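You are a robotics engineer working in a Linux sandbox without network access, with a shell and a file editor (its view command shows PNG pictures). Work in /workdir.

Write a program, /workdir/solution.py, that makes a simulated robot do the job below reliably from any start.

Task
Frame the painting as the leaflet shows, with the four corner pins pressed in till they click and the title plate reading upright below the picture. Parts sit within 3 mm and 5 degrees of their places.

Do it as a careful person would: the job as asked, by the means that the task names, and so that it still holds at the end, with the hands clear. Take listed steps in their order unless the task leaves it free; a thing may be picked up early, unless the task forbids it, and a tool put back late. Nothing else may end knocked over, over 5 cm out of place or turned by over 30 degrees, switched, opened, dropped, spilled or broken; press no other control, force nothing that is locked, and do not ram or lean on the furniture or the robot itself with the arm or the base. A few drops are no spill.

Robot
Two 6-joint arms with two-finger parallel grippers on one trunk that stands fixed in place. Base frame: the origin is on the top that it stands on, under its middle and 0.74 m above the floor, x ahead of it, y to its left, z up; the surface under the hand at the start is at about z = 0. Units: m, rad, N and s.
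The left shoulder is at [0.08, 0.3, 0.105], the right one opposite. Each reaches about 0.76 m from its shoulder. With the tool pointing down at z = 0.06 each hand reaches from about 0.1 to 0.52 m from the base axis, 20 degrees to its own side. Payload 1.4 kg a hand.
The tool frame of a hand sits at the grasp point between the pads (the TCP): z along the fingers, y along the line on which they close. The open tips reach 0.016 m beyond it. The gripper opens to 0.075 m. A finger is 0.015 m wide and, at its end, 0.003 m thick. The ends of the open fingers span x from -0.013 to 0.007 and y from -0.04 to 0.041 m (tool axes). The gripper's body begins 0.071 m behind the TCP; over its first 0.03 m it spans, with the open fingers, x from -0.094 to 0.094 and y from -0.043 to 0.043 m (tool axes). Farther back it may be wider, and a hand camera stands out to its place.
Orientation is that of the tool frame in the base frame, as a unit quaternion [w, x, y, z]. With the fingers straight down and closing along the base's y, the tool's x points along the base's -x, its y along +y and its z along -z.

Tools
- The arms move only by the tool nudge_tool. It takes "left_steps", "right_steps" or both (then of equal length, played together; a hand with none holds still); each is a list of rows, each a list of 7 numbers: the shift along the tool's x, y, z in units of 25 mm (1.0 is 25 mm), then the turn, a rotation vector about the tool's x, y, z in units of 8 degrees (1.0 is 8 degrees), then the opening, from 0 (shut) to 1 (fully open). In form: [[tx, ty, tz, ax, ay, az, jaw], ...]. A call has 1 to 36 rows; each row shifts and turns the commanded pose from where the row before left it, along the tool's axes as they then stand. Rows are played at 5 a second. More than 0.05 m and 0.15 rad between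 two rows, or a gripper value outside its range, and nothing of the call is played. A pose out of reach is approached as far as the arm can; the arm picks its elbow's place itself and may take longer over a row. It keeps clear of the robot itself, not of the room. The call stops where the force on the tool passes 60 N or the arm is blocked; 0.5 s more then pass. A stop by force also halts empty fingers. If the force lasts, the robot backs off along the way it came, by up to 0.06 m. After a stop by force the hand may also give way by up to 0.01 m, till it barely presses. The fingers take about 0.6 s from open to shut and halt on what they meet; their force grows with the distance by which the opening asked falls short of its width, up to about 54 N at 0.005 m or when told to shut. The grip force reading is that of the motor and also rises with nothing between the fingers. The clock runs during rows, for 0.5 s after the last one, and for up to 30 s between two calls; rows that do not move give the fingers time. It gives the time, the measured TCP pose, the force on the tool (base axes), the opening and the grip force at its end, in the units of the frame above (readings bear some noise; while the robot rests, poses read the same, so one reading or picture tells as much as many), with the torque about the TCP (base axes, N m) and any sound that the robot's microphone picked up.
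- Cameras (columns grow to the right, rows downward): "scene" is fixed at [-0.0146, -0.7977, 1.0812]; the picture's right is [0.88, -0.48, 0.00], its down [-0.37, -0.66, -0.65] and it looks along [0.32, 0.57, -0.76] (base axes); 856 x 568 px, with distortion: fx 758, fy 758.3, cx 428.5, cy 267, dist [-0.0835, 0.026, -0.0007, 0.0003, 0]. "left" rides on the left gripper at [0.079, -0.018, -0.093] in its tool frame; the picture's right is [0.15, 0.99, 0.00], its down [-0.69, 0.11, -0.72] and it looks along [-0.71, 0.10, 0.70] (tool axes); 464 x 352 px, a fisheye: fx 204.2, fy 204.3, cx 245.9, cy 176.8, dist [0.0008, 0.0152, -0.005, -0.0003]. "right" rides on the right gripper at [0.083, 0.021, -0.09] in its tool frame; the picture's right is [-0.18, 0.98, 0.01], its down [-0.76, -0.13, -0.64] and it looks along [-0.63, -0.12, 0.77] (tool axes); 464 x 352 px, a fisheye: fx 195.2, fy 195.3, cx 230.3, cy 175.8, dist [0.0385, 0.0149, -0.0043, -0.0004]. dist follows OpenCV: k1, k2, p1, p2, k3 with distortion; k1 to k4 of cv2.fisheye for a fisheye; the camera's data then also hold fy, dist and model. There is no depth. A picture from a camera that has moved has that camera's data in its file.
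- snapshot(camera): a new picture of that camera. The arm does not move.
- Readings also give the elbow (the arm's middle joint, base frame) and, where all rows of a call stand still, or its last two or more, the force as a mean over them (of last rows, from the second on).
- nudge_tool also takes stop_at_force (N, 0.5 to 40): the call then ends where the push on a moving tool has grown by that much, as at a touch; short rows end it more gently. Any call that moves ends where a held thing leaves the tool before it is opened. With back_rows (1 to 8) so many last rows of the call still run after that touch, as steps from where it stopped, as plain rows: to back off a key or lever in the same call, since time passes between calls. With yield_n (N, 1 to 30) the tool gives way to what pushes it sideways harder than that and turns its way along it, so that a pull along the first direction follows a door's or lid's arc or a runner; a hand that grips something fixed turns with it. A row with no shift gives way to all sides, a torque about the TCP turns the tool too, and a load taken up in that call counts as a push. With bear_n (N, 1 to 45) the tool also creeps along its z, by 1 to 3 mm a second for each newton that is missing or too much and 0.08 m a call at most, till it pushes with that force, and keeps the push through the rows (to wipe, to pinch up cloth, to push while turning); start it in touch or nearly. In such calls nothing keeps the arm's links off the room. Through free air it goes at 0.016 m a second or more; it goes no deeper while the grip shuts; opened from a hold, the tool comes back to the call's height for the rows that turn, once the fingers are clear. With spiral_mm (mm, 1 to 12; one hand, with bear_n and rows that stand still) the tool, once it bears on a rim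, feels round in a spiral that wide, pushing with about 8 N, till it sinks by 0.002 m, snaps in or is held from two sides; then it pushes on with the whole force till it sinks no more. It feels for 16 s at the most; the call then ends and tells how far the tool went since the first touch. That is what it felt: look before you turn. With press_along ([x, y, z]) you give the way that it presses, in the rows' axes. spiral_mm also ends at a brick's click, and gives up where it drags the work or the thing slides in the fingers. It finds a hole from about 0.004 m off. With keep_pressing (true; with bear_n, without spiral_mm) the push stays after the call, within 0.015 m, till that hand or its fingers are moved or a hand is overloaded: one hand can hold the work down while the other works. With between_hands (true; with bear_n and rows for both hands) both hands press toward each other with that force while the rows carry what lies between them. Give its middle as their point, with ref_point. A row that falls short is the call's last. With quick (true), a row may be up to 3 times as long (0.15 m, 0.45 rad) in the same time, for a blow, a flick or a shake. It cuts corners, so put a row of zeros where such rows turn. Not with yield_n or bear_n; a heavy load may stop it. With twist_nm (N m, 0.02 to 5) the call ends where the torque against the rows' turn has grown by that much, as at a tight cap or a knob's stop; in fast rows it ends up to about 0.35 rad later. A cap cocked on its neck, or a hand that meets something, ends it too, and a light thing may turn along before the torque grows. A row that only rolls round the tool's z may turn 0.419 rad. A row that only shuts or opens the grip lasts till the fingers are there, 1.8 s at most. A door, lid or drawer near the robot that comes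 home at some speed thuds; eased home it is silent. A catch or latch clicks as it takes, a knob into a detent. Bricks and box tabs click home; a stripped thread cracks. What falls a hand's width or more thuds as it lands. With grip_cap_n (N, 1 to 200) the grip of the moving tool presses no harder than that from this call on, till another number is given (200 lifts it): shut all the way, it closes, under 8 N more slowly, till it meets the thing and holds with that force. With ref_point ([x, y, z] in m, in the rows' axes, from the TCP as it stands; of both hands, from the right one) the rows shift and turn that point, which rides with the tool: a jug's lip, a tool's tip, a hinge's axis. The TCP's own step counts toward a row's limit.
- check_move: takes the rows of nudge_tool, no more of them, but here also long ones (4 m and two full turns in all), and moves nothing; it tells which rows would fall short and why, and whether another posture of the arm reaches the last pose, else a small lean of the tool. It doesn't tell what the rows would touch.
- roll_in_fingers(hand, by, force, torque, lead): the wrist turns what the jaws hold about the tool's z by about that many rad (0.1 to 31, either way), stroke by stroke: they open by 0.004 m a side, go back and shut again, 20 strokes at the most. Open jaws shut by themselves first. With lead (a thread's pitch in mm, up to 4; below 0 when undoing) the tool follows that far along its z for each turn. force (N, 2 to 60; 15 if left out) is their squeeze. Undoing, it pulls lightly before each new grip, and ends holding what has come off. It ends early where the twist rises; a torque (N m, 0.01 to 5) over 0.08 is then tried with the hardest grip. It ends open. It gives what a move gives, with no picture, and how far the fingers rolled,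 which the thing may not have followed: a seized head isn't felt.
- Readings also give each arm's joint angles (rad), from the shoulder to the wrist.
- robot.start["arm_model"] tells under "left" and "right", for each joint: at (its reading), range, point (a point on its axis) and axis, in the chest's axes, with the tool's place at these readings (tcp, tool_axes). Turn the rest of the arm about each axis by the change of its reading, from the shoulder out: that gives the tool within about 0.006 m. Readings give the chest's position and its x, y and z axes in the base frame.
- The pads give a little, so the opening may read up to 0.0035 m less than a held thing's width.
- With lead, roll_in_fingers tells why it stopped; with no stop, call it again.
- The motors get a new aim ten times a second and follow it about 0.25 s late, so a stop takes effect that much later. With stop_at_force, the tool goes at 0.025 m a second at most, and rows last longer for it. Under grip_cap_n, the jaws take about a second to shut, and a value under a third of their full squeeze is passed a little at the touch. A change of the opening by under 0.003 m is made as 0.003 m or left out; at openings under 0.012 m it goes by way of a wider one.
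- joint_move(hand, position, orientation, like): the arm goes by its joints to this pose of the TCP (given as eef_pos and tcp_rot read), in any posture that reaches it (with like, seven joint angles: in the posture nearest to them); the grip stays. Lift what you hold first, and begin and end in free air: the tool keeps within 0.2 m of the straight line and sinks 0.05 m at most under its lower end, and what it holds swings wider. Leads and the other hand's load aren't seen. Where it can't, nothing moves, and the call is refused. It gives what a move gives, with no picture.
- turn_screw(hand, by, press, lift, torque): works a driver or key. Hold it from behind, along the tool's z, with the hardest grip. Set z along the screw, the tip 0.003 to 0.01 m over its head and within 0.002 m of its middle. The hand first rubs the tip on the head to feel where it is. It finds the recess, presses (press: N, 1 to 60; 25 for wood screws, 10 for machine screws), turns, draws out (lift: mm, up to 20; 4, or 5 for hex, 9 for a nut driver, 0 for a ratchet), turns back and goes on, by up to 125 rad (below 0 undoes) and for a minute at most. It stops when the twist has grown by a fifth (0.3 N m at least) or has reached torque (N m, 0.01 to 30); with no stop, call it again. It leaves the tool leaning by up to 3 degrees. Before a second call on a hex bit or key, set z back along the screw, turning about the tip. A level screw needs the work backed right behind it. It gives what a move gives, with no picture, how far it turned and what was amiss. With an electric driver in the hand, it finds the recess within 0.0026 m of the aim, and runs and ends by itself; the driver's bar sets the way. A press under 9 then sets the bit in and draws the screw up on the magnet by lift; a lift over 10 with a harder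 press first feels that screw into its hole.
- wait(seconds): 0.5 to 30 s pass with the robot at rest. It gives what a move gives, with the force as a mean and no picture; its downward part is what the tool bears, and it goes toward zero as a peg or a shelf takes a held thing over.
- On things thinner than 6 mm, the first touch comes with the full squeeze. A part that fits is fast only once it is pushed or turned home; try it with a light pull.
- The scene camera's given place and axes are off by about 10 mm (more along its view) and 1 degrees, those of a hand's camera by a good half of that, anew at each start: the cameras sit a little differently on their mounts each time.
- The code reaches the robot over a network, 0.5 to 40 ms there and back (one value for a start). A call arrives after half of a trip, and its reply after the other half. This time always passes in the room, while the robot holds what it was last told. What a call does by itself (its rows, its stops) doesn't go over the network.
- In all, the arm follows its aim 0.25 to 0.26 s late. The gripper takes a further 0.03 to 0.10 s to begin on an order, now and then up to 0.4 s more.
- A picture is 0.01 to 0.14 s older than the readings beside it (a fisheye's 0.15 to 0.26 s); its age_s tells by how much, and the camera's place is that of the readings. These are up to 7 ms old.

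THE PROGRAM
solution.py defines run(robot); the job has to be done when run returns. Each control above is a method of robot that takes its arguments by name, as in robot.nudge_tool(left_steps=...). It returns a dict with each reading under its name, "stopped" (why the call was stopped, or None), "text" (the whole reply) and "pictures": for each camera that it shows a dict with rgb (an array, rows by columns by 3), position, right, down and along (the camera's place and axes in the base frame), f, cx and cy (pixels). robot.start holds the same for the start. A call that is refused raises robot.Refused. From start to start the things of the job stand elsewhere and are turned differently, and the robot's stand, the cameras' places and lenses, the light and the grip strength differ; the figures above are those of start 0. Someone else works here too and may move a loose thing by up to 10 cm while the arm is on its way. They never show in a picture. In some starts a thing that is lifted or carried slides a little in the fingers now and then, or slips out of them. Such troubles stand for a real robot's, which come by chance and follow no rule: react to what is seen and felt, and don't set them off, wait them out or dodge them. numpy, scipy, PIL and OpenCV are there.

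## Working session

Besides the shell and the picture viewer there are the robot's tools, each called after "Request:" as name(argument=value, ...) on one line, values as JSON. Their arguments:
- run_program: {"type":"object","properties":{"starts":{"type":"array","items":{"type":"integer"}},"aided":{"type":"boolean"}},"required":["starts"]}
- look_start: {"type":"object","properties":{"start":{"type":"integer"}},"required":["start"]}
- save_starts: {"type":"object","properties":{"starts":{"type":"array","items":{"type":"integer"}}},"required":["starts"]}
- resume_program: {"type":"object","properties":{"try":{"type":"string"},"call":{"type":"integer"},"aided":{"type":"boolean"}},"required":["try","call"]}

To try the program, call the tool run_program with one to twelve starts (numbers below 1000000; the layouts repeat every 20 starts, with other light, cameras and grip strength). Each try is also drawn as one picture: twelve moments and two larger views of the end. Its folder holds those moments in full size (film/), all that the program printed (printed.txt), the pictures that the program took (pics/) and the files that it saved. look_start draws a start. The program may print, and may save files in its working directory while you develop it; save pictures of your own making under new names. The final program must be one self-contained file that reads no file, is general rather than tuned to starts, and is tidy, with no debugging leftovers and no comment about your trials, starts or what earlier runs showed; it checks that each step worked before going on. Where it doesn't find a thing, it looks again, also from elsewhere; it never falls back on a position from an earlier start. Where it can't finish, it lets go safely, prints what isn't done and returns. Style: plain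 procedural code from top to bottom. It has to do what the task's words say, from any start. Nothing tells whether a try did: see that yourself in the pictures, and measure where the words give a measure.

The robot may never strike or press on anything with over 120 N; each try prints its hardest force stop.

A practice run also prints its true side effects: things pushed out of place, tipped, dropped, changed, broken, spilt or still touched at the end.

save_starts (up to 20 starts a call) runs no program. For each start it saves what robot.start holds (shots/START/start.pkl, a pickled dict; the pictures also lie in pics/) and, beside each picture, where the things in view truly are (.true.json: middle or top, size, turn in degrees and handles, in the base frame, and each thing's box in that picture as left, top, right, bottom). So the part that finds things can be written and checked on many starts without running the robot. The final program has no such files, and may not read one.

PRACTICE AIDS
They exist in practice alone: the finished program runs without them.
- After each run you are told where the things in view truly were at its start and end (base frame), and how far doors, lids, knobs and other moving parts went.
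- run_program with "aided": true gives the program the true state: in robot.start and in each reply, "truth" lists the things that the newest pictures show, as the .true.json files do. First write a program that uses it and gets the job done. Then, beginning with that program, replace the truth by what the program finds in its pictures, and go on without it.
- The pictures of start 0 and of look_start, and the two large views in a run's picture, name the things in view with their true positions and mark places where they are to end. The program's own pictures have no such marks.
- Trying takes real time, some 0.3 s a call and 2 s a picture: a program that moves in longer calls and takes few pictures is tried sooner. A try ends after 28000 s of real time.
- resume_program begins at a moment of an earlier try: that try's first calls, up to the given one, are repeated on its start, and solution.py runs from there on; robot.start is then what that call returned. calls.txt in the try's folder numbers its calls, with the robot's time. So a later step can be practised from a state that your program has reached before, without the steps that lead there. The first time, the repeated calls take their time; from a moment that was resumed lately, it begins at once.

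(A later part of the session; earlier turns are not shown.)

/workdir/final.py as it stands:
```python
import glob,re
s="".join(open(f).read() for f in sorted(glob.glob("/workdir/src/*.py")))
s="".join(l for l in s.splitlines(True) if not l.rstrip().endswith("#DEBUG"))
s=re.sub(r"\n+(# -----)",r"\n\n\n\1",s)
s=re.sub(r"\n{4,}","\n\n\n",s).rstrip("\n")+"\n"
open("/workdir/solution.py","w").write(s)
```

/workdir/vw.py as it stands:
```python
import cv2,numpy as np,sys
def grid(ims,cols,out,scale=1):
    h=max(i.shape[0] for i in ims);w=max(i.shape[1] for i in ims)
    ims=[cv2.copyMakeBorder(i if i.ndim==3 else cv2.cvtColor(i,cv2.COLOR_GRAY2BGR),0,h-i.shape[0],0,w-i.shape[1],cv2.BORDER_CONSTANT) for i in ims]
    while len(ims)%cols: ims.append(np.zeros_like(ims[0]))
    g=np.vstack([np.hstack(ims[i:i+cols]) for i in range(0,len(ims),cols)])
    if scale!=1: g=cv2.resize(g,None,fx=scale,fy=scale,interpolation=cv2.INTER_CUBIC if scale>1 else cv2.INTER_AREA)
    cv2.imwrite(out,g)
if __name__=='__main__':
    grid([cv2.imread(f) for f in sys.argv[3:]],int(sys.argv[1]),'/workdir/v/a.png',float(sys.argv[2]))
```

```bash
cd /workdir && python3 final.py && python3 lint.py solution.py x; cp solution.py final_089.py; wc solution.py; diff final_087.py final_089.py | head -150
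```

```text
unused globals {'run'}
unused in liking {'target'}
unused attributes set()
  2772  18657 138199 solution.py
450c450
<     """Postures eased from one to another, with the shoulder lifting the hand by an arch on the way."""
---
>     """Postures eased from one to another, with the shoulder lifting the hand by an arch on the way. What can roll is carried slowly."""
453c453,454
<     count = 2 + int(max(norm((a - b)[:3, 3]) / 0.028, turning / 0.09))
---
>     stride = 0.012 if arm.held and arm.held.kind == "pin" else 0.028
>     count = 2 + int(max(norm((a - b)[:3, 3]) / stride, turning / 0.09))
1578a1580,1586
> def way_out(job, part):
>     """How far a pin can creep till it is out of easy reach of both arms; 1 m at most."""
>     track = put(level_frame(part, part.pose), np.outer(np.arange(0, 1, 0.02), (1, 0, 0)))
>     near = (cdist(track, [arm.base for arm in job.arms]).min(1) < 0.62) & (track[:, 0] > 0.1)
>     return 0.02 * np.cumprod(near).sum()
> 
> 
1823c1831,1834
<     return cramped + slant + 15 * free_run(job, pose, fixtures(job)) + (8 if part.restless else 3) * on_the_board(job, pose[:3, 3])
---
>     track = put(pose, np.outer(np.linspace(0, free_run(job, pose, fixtures(job)), 8), UP))
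>     others = [pin for pin in job.parts if pin.kind == "pin" and pin is not part and pin.pose is not None]
>     cramped += 4 * any(norm(track - pin.pose[:3, 3]).min() < 0.045 for pin in others)
>     return cramped + slant + 15 * norm(track[-1] - track[0]) + (8 if part.restless else 3) * on_the_board(job, pose[:3, 3])
2316a2328,2330
>     def straying(part):
>         return may_stray(job, part) and id(part) not in awkward
> 
2318c2332,2335
<         return in_the_way(job, part) and not framed or may_stray(job, part) and id(part) not in awkward
---
>         return straying(part) or in_the_way(job, part) and not framed
> 
>     def urgency(part):
>         return 0.2 * part.restless + (2 - way_out(job, part) if straying(part) else put(part.pose, part.middle)[2])
2320c2337
<     for _ in range(16):
---
>     for _ in range(20):
2324c2341
<         part = max(loose, key=lambda part: part.creep.any() + part.restless + put(part.pose, part.middle)[2])
---
>         part = max(loose, key=urgency)
2326,2330c2343,2347
<             if in_the_way(job, part):
<                 if not lay_aside(job, part):
<                     jostle(job, part)
<             elif not (lay_aside(job, part, np.inf if part.restless else 7) or rake(job, part)):
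<                 awkward.add(id(part))
---
>             if straying(part):
>                 if not (lay_aside(job, part, np.inf if part.restless else 9) or rake(job, part)):
>                     awkward.add(id(part))
>             elif not lay_aside(job, part):
>                 jostle(job, part)
```

Request:
run_program(starts=[701,702,703,704,705,706,707,708,709,710])

```text
start 701: the program ran to its end; ended at 1902 s after 873 calls; force stops 0; side effects: none; picture: runs/089_start701/film.png
truly, at the start (base frame, m): drilled frame rail middle [0.265, 0.232, 0.004], turned 1.0 degrees; long frame rail middle [0.363, 0.164, 0.004], turned 173.0 degrees; short frame rail middle [0.38, -0.28, 0.004], turned -177.0 degrees; short frame rail middle [0.247, -0.47, 0.004], turned -99.0 degrees; title plate middle [0.274, 0.332, 0.002], turned 152.0 degrees; corner pin middle [0.484, -0.397, 0.004], turned 89.0 degrees; corner pin middle [0.352, -0.362, 0.004], turned -64.0 degrees; corner pin middle [0.516, -0.462, 0.004], turned 100.0 degrees; corner pin middle [0.348, -0.488, 0.004], turned -178.0 degrees; framing board middle [0.371, -0.074, 0.008], turned -87.0 degrees; mounted painting middle [0.371, -0.074, 0.002], turned -87.0 degrees; framing leaflet middle [0.634, -0.062, 0.116], turned -87.0 degrees
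truly, at the end (base frame, m): drilled frame rail middle [0.277, -0.08, 0.013], turned -87.0 degrees; long frame rail middle [0.47, -0.07, 0.013], turned 93.0 degrees; short frame rail middle [0.367, 0.049, 0.013], turned -177.0 degrees; short frame rail middle [0.38, -0.199, 0.013], turned 3.0 degrees; title plate middle [0.277, -0.081, 0.022], turned -87.0 degrees; corner pin middle [0.476, -0.194, 0.016], turned -165.0 degrees; corner pin middle [0.463, 0.054, 0.016], turned 155.0 degrees; corner pin middle [0.284, -0.204, 0.016], turned 141.0 degrees; corner pin middle [0.272, 0.044, 0.016], turned 138.0 degrees; framing board middle [0.372, -0.075, 0.008], turned -87.0 degrees; mounted painting middle [0.374, -0.075, 0.002], turned -87.0 degrees
Beginning the step again: the long rail slipped out of the fingers.

start 702: the program ran to its end; ended at 2075 s after 937 calls; force stops 0; side effects: none; picture: runs/089_start702/film.png
truly, at the start (base frame, m): drilled frame rail middle [0.421, 0.276, 0.012], turned 174.0 degrees; long frame rail middle [0.412, 0.228, 0.012], turned 170.0 degrees; short frame rail middle [0.232, -0.174, 0.012], turned -9.0 degrees; short frame rail middle [0.365, -0.277, 0.012], turned 175.0 degrees; title plate middle [0.316, 0.34, 0.011], turned -10.0 degrees; corner pin middle [0.22, -0.387, 0.011], turned 140.0 degrees; corner pin middle [0.42, -0.403, 0.011], turned -23.0 degrees; corner pin middle [0.445, -0.323, 0.011], turned 137.0 degrees; corner pin middle [0.235, -0.348, 0.011], turned 42.0 degrees; framing board middle [0.392, -0.001, 0.015], turned -96.0 degrees; mounted painting middle [0.392, -0.001, 0.009], turned -96.0 degrees; framing leaflet middle [0.66, -0.031, 0.122], turned -96.0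 degrees
truly, at the end (base frame, m): drilled frame rail middle [0.298, 0.012, 0.02], turned 84.0 degrees; long frame rail middle [0.487, -0.009, 0.02], turned 84.0 degrees; short frame rail middle [0.379, -0.121, 0.02], turned -6.0 degrees; short frame rail middle [0.407, 0.123, 0.02], turned 174.0 degrees; title plate middle [0.298, 0.011, 0.029], turned -95.0 degrees; corner pin middle [0.312, 0.133, 0.023], turned -84.0 degrees; corner pin middle [0.501, 0.112, 0.024], turned 91.0 degrees; corner pin middle [0.474, -0.132, 0.023], turned -17.0 degrees; corner pin middle [0.285, -0.111, 0.023], turned 63.0 degrees; framing board middle [0.393, -0.001, 0.015], turned -96.0 degrees
Beginning the step again: a corner pin is not in its hole.

start 703: the program ran to its end; ended at 1828 s after 805 calls; force stops 0; side effects: none; picture: runs/089_start703/film.png
truly, at the start (base frame, m): drilled frame rail middle [0.359, 0.25, 0.008], turned 2.0 degrees; long frame rail middle [0.472, 0.341, 0.008], turned -3.0 degrees; short frame rail middle [0.378, -0.168, 0.008], turned -177.0 degrees; short frame rail middle [0.56, -0.376, 0.004], turned 84.0 degrees; title plate middle [0.441, 0.424, 0.007], turned -17.0 degrees; corner pin middle [0.41, -0.263, 0.007], turned 6.0 degrees; corner pin middle [0.427, -0.352, 0.007], turned -157.0 degrees; corner pin middle [0.294, -0.403, 0.003], turned 112.0 degrees; corner pin middle [0.285, -0.231, 0.007], turned 15.0 degrees; mounted painting middle [0.369, 0.036, 0.005], turned -87.0 degrees; framing board middle [0.369, 0.036, 0.011], turned -87.0 degrees; framing leaflet middle [0.63, 0.066, 0.12], turned -88.0 degrees
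truly, at the end (base frame, m): drilled frame rail middle [0.273, 0.029, 0.016], turned -87.0 degrees; long frame rail middle [0.463, 0.04, 0.016], turned -87.0 degrees; short frame rail middle [0.375, -0.089, 0.016], turned -177.0 degrees; short frame rail middle [0.361, 0.157, 0.016], turned -177.0 degrees; title plate middle [0.273, 0.029, 0.025], turned -88.0 degrees; corner pin middle [0.456, 0.163, 0.019], turned 172.0 degrees; corner pin middle [0.47, -0.083, 0.019], turned -61.0 degrees; corner pin middle [0.28, -0.094, 0.019], turned 151.0 degrees; corner pin middle [0.266, 0.152, 0.019], turned -135.0 degrees; mounted painting middle [0.368, 0.034, 0.005], turned -87.0 degrees; framing board middle [0.369, 0.036, 0.011], turned -87.0 degrees

start 704: the program ran to its end; ended at 1853 s after 838 calls; force stops 0; side effects: none; picture: runs/089_start704/film.png
truly, at the start (base frame, m): drilled frame rail middle [0.346, 0.382, 0.009], turned -179.0 degrees; long frame rail middle [0.274, 0.312, 0.009], turned 2.0 degrees; short frame rail middle [0.316, -0.114, 0.009], turned -179.0 degrees; short frame rail middle [0.506, -0.178, 0.009], turned 19.0 degrees; title plate middle [0.42, 0.47, 0.009], turned 26.0 degrees; corner pin middle [0.367, -0.222, 0.009], turned -17.0 degrees; corner pin middle [0.379, -0.321, 0.005], turned 38.0 degrees; corner pin middle [0.231, -0.336, 0.005], turned -165.0 degrees; corner pin middle [0.506, -0.297, 0.009], turned 13.0 degrees; mounted painting middle [0.355, 0.106, 0.007], turned -87.0 degrees; framing board middle [0.355, 0.106, 0.013], turned -87.0 degrees; framing leaflet middle [0.618, 0.121, 0.122], turned -87.0 degrees
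truly, at the end (base frame, m): drilled frame rail middle [0.259, 0.101, 0.018], turned 94.0 degrees; long frame rail middle [0.453, 0.114, 0.018], turned 94.0 degrees; short frame rail middle [0.364, -0.017, 0.018], turned -176.0 degrees; short frame rail middle [0.348, 0.233, 0.018], turned -176.0 degrees; title plate middle [0.26, 0.101, 0.027], turned -87.0 degrees; corner pin middle [0.268, -0.024, 0.021], turned 164.0 degrees; corner pin middle [0.445, 0.239, 0.021], turned 142.0 degrees; corner pin middle [0.461, -0.011, 0.021], turned -149.0 degrees; corner pin middle [0.252, 0.226, 0.021], turned -67.0 degrees; mounted painting middle [0.356, 0.108, 0.007], turned -86.0 degrees; framing board middle [0.355, 0.106, 0.013], turned -87.0 degrees; framing leaflet middle [0.618, 0.121, 0.122], turned -87.0 degrees
Beginning the step again: the long rail does not lie as it should.

start 705: the program ran to its end; ended at 3935 s after 1350 calls; force stops 0; side effects: none; picture: runs/089_start705/film.png
truly, at the start (base frame, m): drilled frame rail middle [0.3, 0.179, 0.003], turned 5.0 degrees; long frame rail middle [0.343, 0.25, 0.003], turned 12.0 degrees; short frame rail middle [0.472, -0.287, 0.003], turned 175.0 degrees; short frame rail middle [0.503, -0.354, 0.003], turned -173.0 degrees; title plate middle [0.289, 0.341, 0.003], turned -109.0 degrees; corner pin middle [0.416, -0.448, 0.003], turned 28.0 degrees; corner pin middle [0.24, -0.373, -0.001], turned -153.0 degrees; corner pin middle [0.544, -0.42, 0.003], turned -90.0 degrees; corner pin middle [0.349, -0.38, 0.003], turned -39.0 degrees; framing board middle [0.379, -0.043, 0.007], turned -84.0 degrees; mounted painting middle [0.379, -0.043, 0.001], turned -84.0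 degrees; framing leaflet middle [0.641, -0.017, 0.113], turned -84.0 degrees
truly, at the end (base frame, m): drilled frame rail middle [0.281, -0.051, 0.012], turned -85.0 degrees; long frame rail middle [0.478, -0.034, 0.012], turned -85.0 degrees; short frame rail middle [0.391, -0.17, 0.012], turned -175.0 degrees; short frame rail middle [0.368, 0.084, 0.012], turned -175.0 degrees; title plate middle [0.289, 0.341, 0.003], turned -109.0 degrees; corner pin middle [0.269, 0.075, 0.015], turned -155.0 degrees; corner pin middle [0.293, -0.179, 0.015], turned 98.0 degrees; corner pin middle [0.466, 0.093, 0.015], turned -1.0 degrees; corner pin middle [-0.066, 0.32, -0.001], turned 20.0 degrees; framing board middle [0.379, -0.043, 0.007], turned -84.0 degrees; mounted painting middle [0.379, -0.043, 0.001], turned -85.0 degrees
Beginning the step again: the left arm was held up: out of reach.
Beginning the step again: the left arm has no free way.
Beginning the step again: the left arm would meet the robot's body.
Beginning the step again: the corner pin lies where no hand can get at it.
Beginning the step again: the left arm has no free way.
Beginning the step again: the left arm has no free way.
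Beginning the step again: the left arm has no free way.
Beginning the step again: the left arm would meet the robot's body.
Beginning the step again: the left arm has no free way.
Beginning the step again: the corner pin lies where no hand can get at it.
Beginning the step again: the left arm has no free way.
Beginning the step again: the left arm has no free way.
Beginning the step again: the left arm has no free way.
Beginning the step again: the left arm has no free way.
Beginning the step again: the left arm has no free way.
Stopped: the left arm has no free way. Not in place: title plate, corner pin.

start 706: the program ran to its end; ended at 2603 s after 1164 calls; force stops 0; side effects: none; picture: runs/089_start706/film.png
truly, at the start (base frame, m): drilled frame rail middle [0.353, 0.298, 0.004], turned 5.0 degrees; long frame rail middle [0.376, 0.23, 0.004], turned -168.0 degrees; short frame rail middle [0.309, -0.257, 0.004], turned 1.0 degrees; short frame rail middle [0.276, -0.416, 0.004], turned -113.0 degrees; title plate middle [0.297, 0.347, 0.004], turned 167.0 degrees; corner pin middle [0.582, -0.469, 0.0], turned -82.0 degrees; corner pin middle [0.634, -0.388, 0.0], turned 171.0 degrees; corner pin middle [0.444, -0.307, 0.004], turned -18.0 degrees; corner pin middle [0.386, -0.318, 0.004], turned 18.0 degrees; mounted painting middle [0.394, -0.005, 0.002], turned -84.0 degrees; framing board middle [0.394, -0.005, 0.008], turned -84.0 degrees; framing leaflet middle [0.657, 0.023, 0.119], turned -84.0 degrees
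truly, at the end (base frame, m): drilled frame rail middle [0.3, -0.023, 0.013], turned -84.0 degrees; long frame rail middle [0.496, -0.002, 0.013], turned 96.0 degrees; short frame rail middle [0.412, -0.139, 0.013], turned 6.0 degrees; short frame rail middle [0.384, 0.115, 0.013], turned 6.0 degrees; title plate middle [0.3, -0.023, 0.022], turned -84.0 degrees; corner pin middle [0.483, 0.125, 0.016], turned -140.0 degrees; corner pin middle [0.286, 0.104, 0.016], turned 165.0 degrees; corner pin middle [0.51, -0.129, 0.016], turned -95.0 degrees; corner pin middle [0.314, -0.15, 0.016], turned 100.0 degrees; framing board middle [0.397, -0.012, 0.008], turned -84.0 degrees; mounted painting middle [0.398, -0.012, 0.002], turned -84.0 degrees
Beginning the step again: the short rail does not lie as it should.
Beginning the step again: the short rail slipped out of the fingers.

start 707: the program ran to its end; ended at 1961 s after 898 calls; force stops 0; side effects: none; picture: runs/089_start707/film.png
truly, at the start (base frame, m): drilled frame rail middle [0.28, 0.37, 0.01], turned -2.0 degrees; long frame rail middle [0.29, 0.299, 0.01], turned 9.0 degrees; short frame rail middle [0.247, -0.155, 0.01], turned -170.0 degrees; short frame rail middle [0.321, -0.224, 0.01], turned -174.0 degrees; title plate middle [0.319, 0.476, 0.01], turned 31.0 degrees; corner pin middle [0.467, -0.171, 0.009], turned 108.0 degrees; corner pin middle [0.52, -0.256, 0.006], turned -26.0 degrees; corner pin middle [0.507, -0.341, 0.006], turned 159.0 degrees; corner pin middle [0.467, -0.369, 0.006], turned 73.0 degrees; framing leaflet middle [0.565, 0.081, 0.122], turned -86.0 degrees; mounted painting middle [0.303, 0.062, 0.008], turned -86.0 degrees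; framing board middle [0.303, 0.062, 0.014], turned -86.0 degrees
truly, at the end (base frame, m): drilled frame rail middle [0.202, 0.052, 0.019], turned -85.0 degrees; long frame rail middle [0.405, 0.069, 0.019], turned -85.0 degrees; short frame rail middle [0.314, -0.07, 0.019], turned -175.0 degrees; short frame rail middle [0.293, 0.192, 0.019], turned -175.0 degrees; title plate middle [0.203, 0.052, 0.028], turned -86.0 degrees; corner pin middle [0.415, -0.062, 0.022], turned -96.0 degrees; corner pin middle [0.213, -0.079, 0.022], turned 142.0 degrees; corner pin middle [0.191, 0.183, 0.022], turned -126.0 degrees; corner pin middle [0.394, 0.2, 0.022], turned 128.0 degrees; mounted painting middle [0.303, 0.06, 0.008], turned -85.0 degrees; framing board middle [0.303, 0.062, 0.014], turned -86.0 degrees; framing leaflet middle [0.569, 0.08, 0.122], turned -87.0 degrees
Beginning the step again: the short rail does not lie as it should.

start 708: the program ran to its end; ended at 2033 s after 872 calls; force stops 0; side effects: none; picture: runs/089_start708/film.png
truly, at the start (base frame, m): drilled frame rail middle [0.438, 0.261, 0.007], turned 166.0 degrees; long frame rail middle [0.42, 0.204, 0.007], turned 174.0 degrees; short frame rail middle [0.379, -0.212, 0.007], turned 174.0 degrees; short frame rail middle [0.404, -0.303, 0.007], turned -177.0 degrees; title plate middle [0.505, 0.346, 0.006], turned 128.0 degrees; corner pin middle [0.282, -0.404, 0.006], turned 31.0 degrees; corner pin middle [0.445, -0.179, 0.006], turned -88.0 degrees; corner pin middle [0.206, -0.232, 0.003], turned 48.0 degrees; corner pin middle [0.413, -0.416, 0.006], turned 110.0 degrees; framing board middle [0.399, -0.009, 0.011], turned -96.0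 degrees; mounted painting middle [0.399, -0.009, 0.005], turned -96.0 degrees; framing leaflet middle [0.661, -0.035, 0.119], turned -96.0 degrees
truly, at the end (base frame, m): drilled frame rail middle [0.303, 0.0, 0.015], turned 85.0 degrees; long frame rail middle [0.493, -0.016, 0.015], turned 85.0 degrees; short frame rail middle [0.387, -0.131, 0.015], turned 175.0 degrees; short frame rail middle [0.409, 0.115, 0.015], turned 175.0 degrees; title plate middle [0.303, 0.0, 0.024], turned -95.0 degrees; corner pin middle [0.504, 0.106, 0.018], turned 96.0 degrees; corner pin middle [0.313, 0.123, 0.018], turned 134.0 degrees; corner pin middle [0.482, -0.139, 0.018], turned 29.0 degrees; corner pin middle [0.292, -0.123, 0.018], turned -166.0 degrees; framing board middle [0.4, -0.009, 0.011], turned -96.0 degrees; mounted painting middle [0.398, -0.008, 0.005], turned -95.0 degrees

start 709: the program ran to its end; ended at 1954 s after 896 calls; force stops 0; side effects: none; picture: runs/089_start709/film.png
truly, at the start (base frame, m): drilled frame rail middle [0.383, 0.301, 0.01], turned 170.0 degrees; long frame rail middle [0.389, 0.21, 0.01], turned 177.0 degrees; short frame rail middle [0.369, -0.232, 0.01], turned 177.0 degrees; short frame rail middle [0.46, -0.347, 0.01], turned -179.0 degrees; title plate middle [0.435, 0.359, 0.012], turned -18.0 degrees; corner pin middle [0.378, -0.42, 0.009], turned -75.0 degrees; corner pin middle [0.233, -0.378, 0.009], turned -103.0 degrees; corner pin middle [0.585, -0.427, 0.006], turned 0.0 degrees; corner pin middle [0.256, -0.189, 0.009], turned -94.0 degrees; framing board middle [0.379, -0.016, 0.014], turned -93.0 degrees; mounted painting middle [0.379, -0.016, 0.007], turned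 -93.0 degrees; framing leaflet middle [0.642, -0.028, 0.125], turned -93.0 degrees
truly, at the end (base frame, m): drilled frame rail middle [0.28, -0.01, 0.019], turned 88.0 degrees; long frame rail middle [0.482, -0.019, 0.019], turned 88.0 degrees; short frame rail middle [0.387, 0.116, 0.019], turned 178.0 degrees; short frame rail middle [0.376, -0.145, 0.019], turned 178.0 degrees; title plate middle [0.28, -0.011, 0.028], turned -92.0 degrees; corner pin middle [0.275, -0.141, 0.022], turned 122.0 degrees; corner pin middle [0.476, -0.149, 0.022], turned -58.0 degrees; framing board middle [0.38, -0.016, 0.014], turned -93.0 degrees; mounted painting middle [0.381, -0.015, 0.007], turned -92.0 degrees

start 710: the program ran to its end; ended at 1690 s after 740 calls; force stops 0; side effects: none; picture: runs/089_start710/film.png
truly, at the start (base frame, m): drilled frame rail middle [0.379, 0.231, 0.012], turned -4.0 degrees; long frame rail middle [0.384, 0.15, 0.012], turned 179.0 degrees; short frame rail middle [0.379, -0.274, 0.012], turned 179.0 degrees; short frame rail middle [0.46, -0.504, 0.011], turned -153.0 degrees; title plate middle [0.458, 0.263, 0.011], turned 4.0 degrees; corner pin middle [0.461, -0.379, 0.011], turned -72.0 degrees; corner pin middle [0.212, -0.116, 0.008], turned -1.0 degrees; corner pin middle [0.191, -0.168, 0.008], turned -2.0 degrees; corner pin middle [0.282, -0.497, 0.008], turned -50.0 degrees; framing board middle [0.381, -0.066, 0.016], turned -91.0 degrees; mounted painting middle [0.381, -0.066, 0.01], turned -91.0 degrees; framing leaflet middle [0.646, -0.07, 0.13], turned -91.0 degrees
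truly, at the end (base frame, m): drilled frame rail middle [0.285, -0.064, 0.02], turned -91.0 degrees; long frame rail middle [0.478, -0.066, 0.02], turned -91.0 degrees; short frame rail middle [0.383, 0.061, 0.02], turned 179.0 degrees; short frame rail middle [0.38, -0.189, 0.02], turned 179.0 degrees; title plate middle [0.286, -0.064, 0.029], turned -90.0 degrees; corner pin middle [0.479, 0.059, 0.023], turned 135.0 degrees; corner pin middle [0.283, -0.188, 0.023], turned 119.0 degrees; corner pin middle [0.286, 0.061, 0.023], turned 24.0 degrees; corner pin middle [0.476, -0.191, 0.024], turned -90.0 degrees; framing board middle [0.382, -0.066, 0.016], turned -91.0 degrees; mounted painting middle [0.381, -0.065, 0.01], turned -91.0 degrees
Beginning the step again: the right arm was held up: out of reach.
Beginning the step again: the right arm was held up: out of reach.
```

View /workdir/runs/089_start709/film.png

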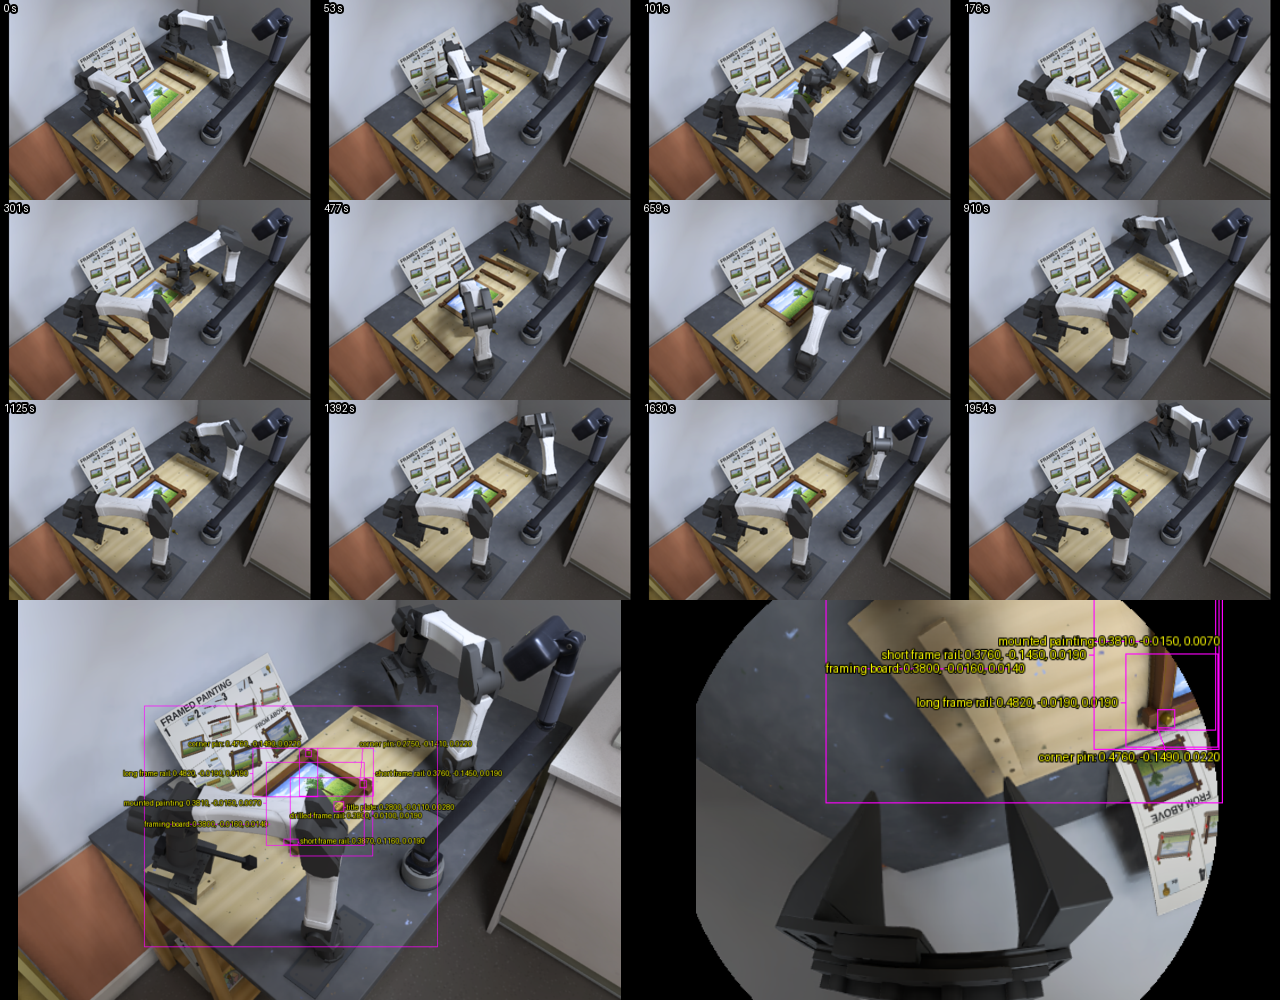

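View /workdir/runs/089_start705/film.png

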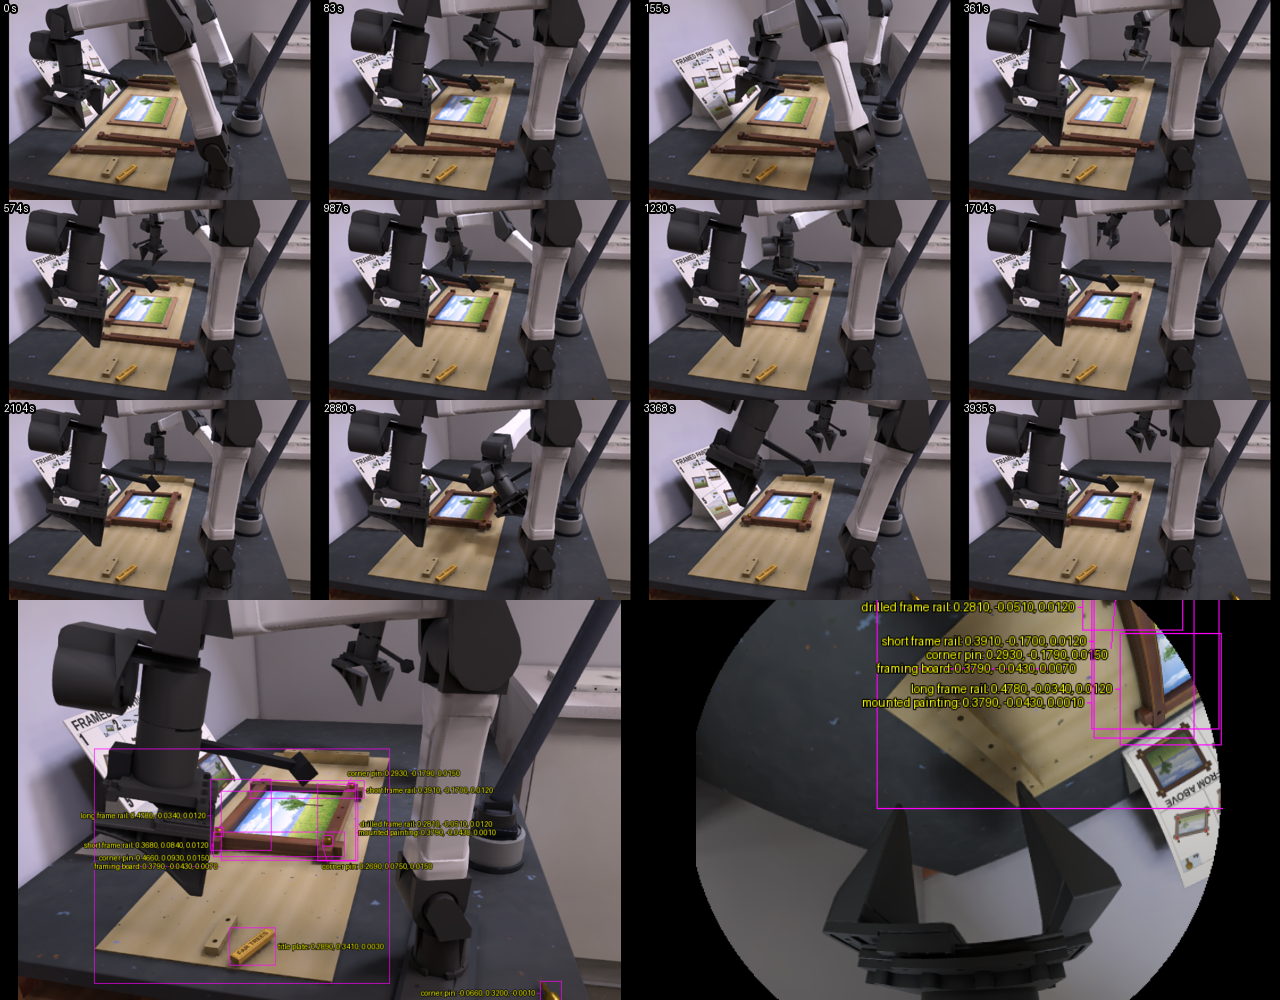

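```bash
cd /workdir; ls runs/089_start709/pics | tail -12; ls runs/089_start705/pics | wc -l; cat blobs.py top.py | head -80
```

```text
925_left.json
925_left.png
928_right.json
928_right.png
931_right.json
931_right.png
933_right.json
933_right.png
954_right.json
954_right.png
956_right.json
956_right.png
678
import sys,glob,json
from lib import *
d=sys.argv[1]; lo,hi=int(sys.argv[2]),int(sys.argv[3]); box=eval(sys.argv[4])
calls=[l.split() for l in open(d+"/calls.txt")]
snaps=[(int(c[0]),float(c[1])) for c in calls if c[3]=="snapshot"]
fs=sorted(glob.glob(d+"/pics/*.png"),key=lambda f:int(f.split("/")[-1].split("_")[0]))[3:]
for f,(n,t) in zip(fs,snaps):
    if not lo<=t<=hi or "scene" in f: continue
    p=json.load(open(f[:-3]+"json")); rgb=np.float32(cv2.imread(f)[...,::-1]); L=np.log(rgb+10)
    m=np.uint8((L[...,1]-L[...,2]>0.75)&(L[...,0]-L[...,1]<0.45)&(L[...,0]-L[...,1]>0.12))
    k,lab,st,c=cv2.connectedComponentsWithStats(cv2.dilate(m,np.ones((3,3))))
    out=[]
    for s,u in zip(st[1:],c[1:]):
        x=cv2.fisheye.undistortPoints(np.array([[u]]),np.array([[p['f'],0,p['cx']],[0,p['fy'],p['cy']],[0,0,1]]),np.array(p['dist']))[0,0]
        r=x[0]*np.array(p['right'])+x[1]*np.array(p['down'])+p['along']
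        if r[2]>-.1: continue
        q=p['position']+r*(0.01-p['position'][2])/r[2]; size=np.sqrt(s[4])*norm(q-p['position'])/p['f']
        if 0.011<size<0.03 and box[0]<q[0]<box[1] and box[2]<q[1]<box[3]: out.append("%d,%d"%(q[0]*100,q[1]*100))
    if out: print(f.split("/")[-1][:-8],int(t),*sorted(out),end=" | ")
import sys,json,glob
from lib import *
from vw import grid as G
d=sys.argv[1]; cx,cy,half=eval(sys.argv[2]); cols=int(sys.argv[3]); N=240; ims=[]
for n in sys.argv[4:]:
    f=glob.glob(f"{d}/pics/{int(n):03d}_*.png")[0]; p=json.load(open(f[:-3]+"json"))
    a=np.linspace(half,-half,N); P=np.stack([*np.meshgrid(cx+a,cy+a,indexing='ij'),np.full((N,N),0.008)],-1)-p['position']
    C=P@np.array([p['right'],p['down'],p['along']]).T; th=np.arctan2(norm(C[...,:2]),C[...,2]); k=p['dist']
    r=th*(1+k[0]*th**2+k[1]*th**4+k[2]*th**6+k[3]*th**8)/norm(C[...,:2])
    im=cv2.remap(cv2.imread(f),np.float32(C[...,0]*r*p['f']+p['cx']),np.float32(C[...,1]*r*p['fy']+p['cy']),cv2.INTER_CUBIC)
    im=np.uint8(255*(im/255)**.7); cv2.putText(im,n,(2,14),0,.5,(0,255,0),1); ims.append(im)
G(ims,cols,'v/a.png')
```

```bash
cd /workdir && ls runs/089_start709/pics/*.png | sed 's/.*\///' | sort -n | tail -14 | tr '\n' ' '; python3 top.py runs/089_start709 "(0.38,-0.015,0.19)" 3 925 928 931 933 954 956; echo; python3 blobs.py runs/089_start705 0 3000 "(-0.3,0.9,-0.8,0.7)" | cut -c1-9000
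```

```text
838_left.png 842_left.png 870_right.png 894_left.png 896_left.png 905_left.png 910_left.png 913_right.png 925_left.png 928_right.png 931_right.png 933_right.png 954_right.png 956_right.png 
003_r 3 29,30 35,-36 42,-45 | 006_r 7 26,31 27,19 35,-37 41,-44 53,-42 | 008_r 11 42,-46 54,-42 | 011_r 16 42,-46 54,-42 | 015_ 26 35,-27 52,-25 | 017_ 29 35,-29 | 020_ 33 26,-37 36,-36 57,-39 | 023_ 38 28,-35 37,-35 | 025_ 42 37,-36 | 028_ 48 35,-34 52,-31 | 030_ 52 35,-33 | 033_ 55 36,-35 | 035_ 58 36,-36 | 042_r 72 25,-35 54,-39 | 045_r 76 25,-35 35,-36 | 047_r 79 35,-34 | 050_r 83 25,-36 35,-36 | 052_r 86 35,-36 | 055_r 90 23,66 28,32 | 057_r 95 28,24 35,-37 42,-44 | 069_r 123 23,-37 32,-37 38,-44 | 072_r 128 36,-38 42,-45 55,-41 | 074_r 132 41,-45 53,-42 | 077_r 136 23,-39 33,-39 39,-46 | 079_r 142 25,-37 34,-37 53,-40 | 083_ 150 26,-30 27,36 28,39 35,-30 | 086_ 155 27,33 27,36 | 090_ 161 29,34 | 093_ 168 27,32 | 097_r 195 24,-38 34,-37 41,-44 | 099_r 198 29,16 35,-38 41,-44 53,-41 | 102_r 203 55,-41 | 104_r 208 25,-35 | 107_r 216 35,-38 42,-45 55,-41 | 109_r 222 26,-38 35,-38 42,-45 55,-42 | 113_r 233 23,-39 39,-46 50,-44 | 115_r 237 26,-37 35,-37 54,-41 | 120_r 248 36,-38 42,-45 55,-42 | 122_r 251 42,-46 54,-43 | 131_r 274 15,40 15,46 24,-36 25,29 33,-35 40,-43 | 137_ 294 26,33 36,-29 | 140_ 302 26,33 37,-29 | 143_r 310 42,-44 54,-41 | 147_ 321 35,-27 | 149_ 324 36,-32 | 152_r 333 24,-38 33,-38 40,-44 | 155_r 340 24,-38 33,-38 39,-44 | 157_r 343 42,-45 54,-42 | 159_r 347 42,-45 54,-42 | 161_r 353 27,-38 35,-38 42,-44 53,-41 | 164_r 360 33,-36 40,-43 | 166_r 364 35,-38 41,-45 54,-41 | 168_r 368 35,-39 41,-46 53,-42 | 170_r 372 22,-39 31,-38 | 172_r 377 26,-37 34,-37 41,-43 53,-40 | 175_r 385 55,-40 | 178_r 395 42,-44 55,-41 | 180_r 398 26,-39 35,-39 41,-46 54,-43 |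 182_r 401 25,-40 34,-39 | 185_r 405 20,-12 | 187_r 409 19,-39 28,-39 33,-45 | 189_r 417 27,31 | 191_r 426 33,-39 39,-45 50,-42 | 194_r 432 33,-39 39,-45 50,-42 | 196_r 441 25,-38 34,-38 41,-45 53,-41 | 198_r 449 25,-38 28,28 34,-38 41,-45 53,-41 | 205_ 466 28,35 | 213_ 481 27,-35 35,-33 | 229_r 510 26,-34 33,-33 37,-44 | 234_r 517 28,-35 34,-33 | 244_r 534 26,-34 32,-32 | 246_r 538 27,-33 | 251_ 548 29,34 | 254_r 557 23,-39 29,-36 35,-47 | 256_r 561 24,-38 31,-36 36,-46 51,-37 | 258_r 566 24,-38 31,-36 36,-46 51,-37 | 260_r 569 29,-39 39,-46 53,-38 | 263_r 574 29,-39 39,-46 53,-38 | 268_ 597 27,35 | 272_r 608 24,-36 50,-35 | 274_r 611 26,-37 32,-34 37,-45 53,-37 | 276_r 615 38,-47 53,-38 | 278_r 618 23,-39 30,-37 35,-47 | 281_r 629 26,-37 33,-34 38,-46 54,-37 | 284_r 640 32,-36 37,-46 | 286_r 644 32,-35 37,-46 | 288_r 654 24,-37 30,-35 36,-45 | 297_r 669 29,-54 35,-47 | 307_r 682 28,-50 35,-47 | 309_r 686 27,-49 35,-47 | 311_r 693 31,12 37,-46 | 313_r 700 25,-40 36,-47 | 323_r 717 40,-61 | 331_r 729 40,-58 | 333_r 733 40,-58 | 335_r 737 42,-56 53,-38 | 338_ 747 27,33 28,37 | 341_ 752 28,36 | 349_ 768 18,-24 | 361_r 792 29,32 | 364_r 796 28,27 29,68 30,-13 | 366_r 801 24,-38 40,-58 | 368_r 809 42,-57 53,-38 | 370_r 813 39,-59 | 372_r 820 24,-38 40,-57 | 374_r 826 25,-36 56,-36 | 378_r 839 9,-9 | 380_r 848 14,59 30,35 9,-4 | 382_r 852 14,58 30,35 8,-3 | 385_r 859 8,-1 | 387_r 863 14,49 7,0 | 390_r 871 29,35 6,2 | 392_r 875 29,34 6,3 | 397_ 888 25,-30 3,7 30,41 37,-41 | 399_ 892 25,-30 3,8 30,42 37,-41 | 403_ 916 1,15 36,44 | 405_ 921 1,16 36,44 | 408_r 932 31,-11 31,-6 33,19 38,66 54,-37 | 411_r 937 41,-59 | 413_r 942 24,-38 41,-59 52,-37 | 417_ 956 -5,27 27,-24 | 419_ 961 -5,29 | 423_r 975 43,-57 53,-38 | 426_r 983 29,-37 53,-37 | 429_r 987 29,-37 53,-37 | 442_r 1007 41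,-57 48,-55 | 450_r 1018 41,-57 48,-47 | 452_r 1023 41,-57 46,-46 | 456_r 1032 29,-1 30,-11 30,-3 30,-6 | 461_ 1048 -6,35 | 463_ 1053 -6,35 | 469_r 1076 26,-40 41,-58 46,-48 | 471_r 1081 24,-38 41,-59 46,-47 | 473_r 1089 26,-38 41,-57 46,-46 | 475_r 1096 41,-57 47,-47 | 477_r 1100 41,-57 47,-47 | 482_r 1114 -8,38 29,36 | 486_r 1124 25,-35 42,-54 | 489_r 1135 41,-58 47,-47 | 491_r 1138 40,-59 | 493_r 1143 22,-38 37,-56 | 497_r 1157 -8,39 | 502_r 1177 -8,38 6,59 8,66 | 504_r 1182 -8,38 7,60 | 507_r 1198 -8,36 29,36 | 509_r 1209 27,-37 41,-56 47,-45 | 511_r 1215 42,-56 47,-45 | 522_r 1230 25,-36 42,-57 | 547_r 1273 30,-5 | 552_r 1281 25,-35 26,56 27,31 27,45 | 567_r 1306 29,26 | 570_r 1318 41,-59 46,-47 | 572_r 1324 40,-59 | 574_r 1329 23,-38 43,-46 | 577_ 1339 -6,35 | 580_r 1354 22,50 25,-37 27,27 42,-56 47,-45 | 582_r 1361 27,-36 | 584_r 1364 26,-38 41,-58 46,-47 | 588_r 1374 25,-38 42,-58 | 591_r 1382 24,-37 45,-46 | 594_ 1395 28,33 | 596_ 1403 29,33 | 599_r 1418 31,-12 | 601_r 1421 31,-13 31,-6 31,0 47,-46 | 604_r 1432 41,-58 47,-48 | 606_r 1436 39,-59 | 610_r 1442 33,-55 | 613_r 1450 24,-35 28,32 45,-43 | 616_ 1462 30,33 | 618_ 1469 29,32 29,34 | 623_r 1489 47,-46 | 632_r 1505 29,32 | 661_ 1558 34,-13 | 664_ 1567 27,0 | 667_ 1579 -12,38 28,-33 38,-14 | 680_ 1601 27,-33 34,-15 | 685_r 1613 46,-47 | 687_r 1616 41,-59 46,-49 | 689_r 1620 24,-38 45,-46 | 692_ 1632 28,33 29,37 | 697_r 1653 40,-57 45,-45 | 699_r 1658 47,-46 | 701_r 1664 26,-38 42,-58 47,-47 | 703_r 1667 25,-39 42,-59 47,-47 | 705_r 1675 24,-37 39,-56 | 708_r 1691 26,-36 | 710_r 1695 31,-8 35,5 47,-46 | 714_r 1707 42,-58 47,-48 | 720_r 1721 19,-41 36,-50 | 726_r 1751 -8,37 | 731_ 1772 -5,35 | 733_ 1778 -5,35 | 738_r 1794 40,-59 | 740_r 1809 40,-57 | 751_r 1833 23,55 28,36 28,9 | 755_r 1838 23,50 23,55 28,36 28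,9 | 757_ 1843 26,-35 29,-9 34,-15 | 759_ 1847 34,-9 | 787_ 1909 26,6 | 806_r 1948 26,-40 45,-48 | 808_r 1953 22,-38 41,-46 | 812_ 1967 -4,34 | 815_ 1983 -5,33 | 819_r 1998 -8,38 28,34 28,9 3,69 30,38 8,63 | 821_r 2003 -8,38 28,34 28,9 30,38 6,59 | 825_ 2021 -6,34 | 830_ 2044 -11,41 | 835_r 2065 13,56 | 837_r 2070 14,58 | 840_r 2083 47,-47 | 842_r 2097 27,-39 45,-46 | 855_r 2115 33,-60 | 864_r 2128 33,-58 | 866_r 2132 33,-58 | 868_r 2135 33,-59 | 871_r 2147 25,-41 34,-59 | 891_ 2188 13,-37 14,-38 22,-39 35,-18 | 917_ 2243 22,7 46,11 | 929_ 2262 24,6 47,10 | 932_ 2271 19,3 45,9 | 934_ 2278 48,9 | 954_ 2317 -6,34 | 956_ 2322 -6,34 | 961_r 2333 23,-38 | 964_r 2345 -8,38 29,34 7,56 8,63 | 967_r 2359 23,-38 | 970_r 2373 19,-35 | 972_r 2381 20,-36 | 974_r 2386 21,-38 | 976_r 2390 22,-38 | 979_r 2399 23,-42 | 981_r 2407 24,-45 | 985_r 2421 24,-50 | 987_r 2425 25,-51 | 989_r 2439 29,-54 | 991_r 2443 30,-55 | 1005_r 2468 20,-18 | 1014_r 2479 19,-16 | 1016_r 2484 19,-16 | 1018_r 2486 20,-17 | 1022_r 2499 20,-18 47,14 | 1031_r 2515 27,11 31,-16 50,15 | 1035_r 2520 27,11 31,-16 50,15 | 1037_ 2526 27,-23 | 1039_ 2531 27,10 50,13 | 1041_ 2537 22,-26 | 1063_r 2585 25,52 31,-16 48,11 | 1080_ 2621 -5,34 | 1083_ 2640 -5,35 | 1087_r 2659 -8,37 29,36 | 1089_r 2664 -8,37 29,36 | 1093_r 2685 -8,37 29,35 | 1097_ 2706 -6,35 | 1099_ 2711 -6,35 | 1103_r 2729 -8,37 29,35 6,55 9,66 | 1108_ 2753 -6,35 | 1126_r 2795 -8,35 27,9 28,33 29,37 | 1128_r 2800 -8,35 27,9 28,33 29,36 | 1133_ 2823 -6,33 | 1148_ 2861 -4,32 | 1153_r 2879 -7,32 | 1155_r 2884 -7,32 28,35 | 1158_r 2902 -7,34 29,34 30,38 | 1161_ 2922 -5,32 | 1163_ 2926 -5,32 | 1166_ 2947 -5,32 | 1170_r 2967 -8,35 16,66 | 1172_r 2971 -8,35 16,61 | 1177_r 2991 -7,35 10,69 28,9 30,38 8,60 | 
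```

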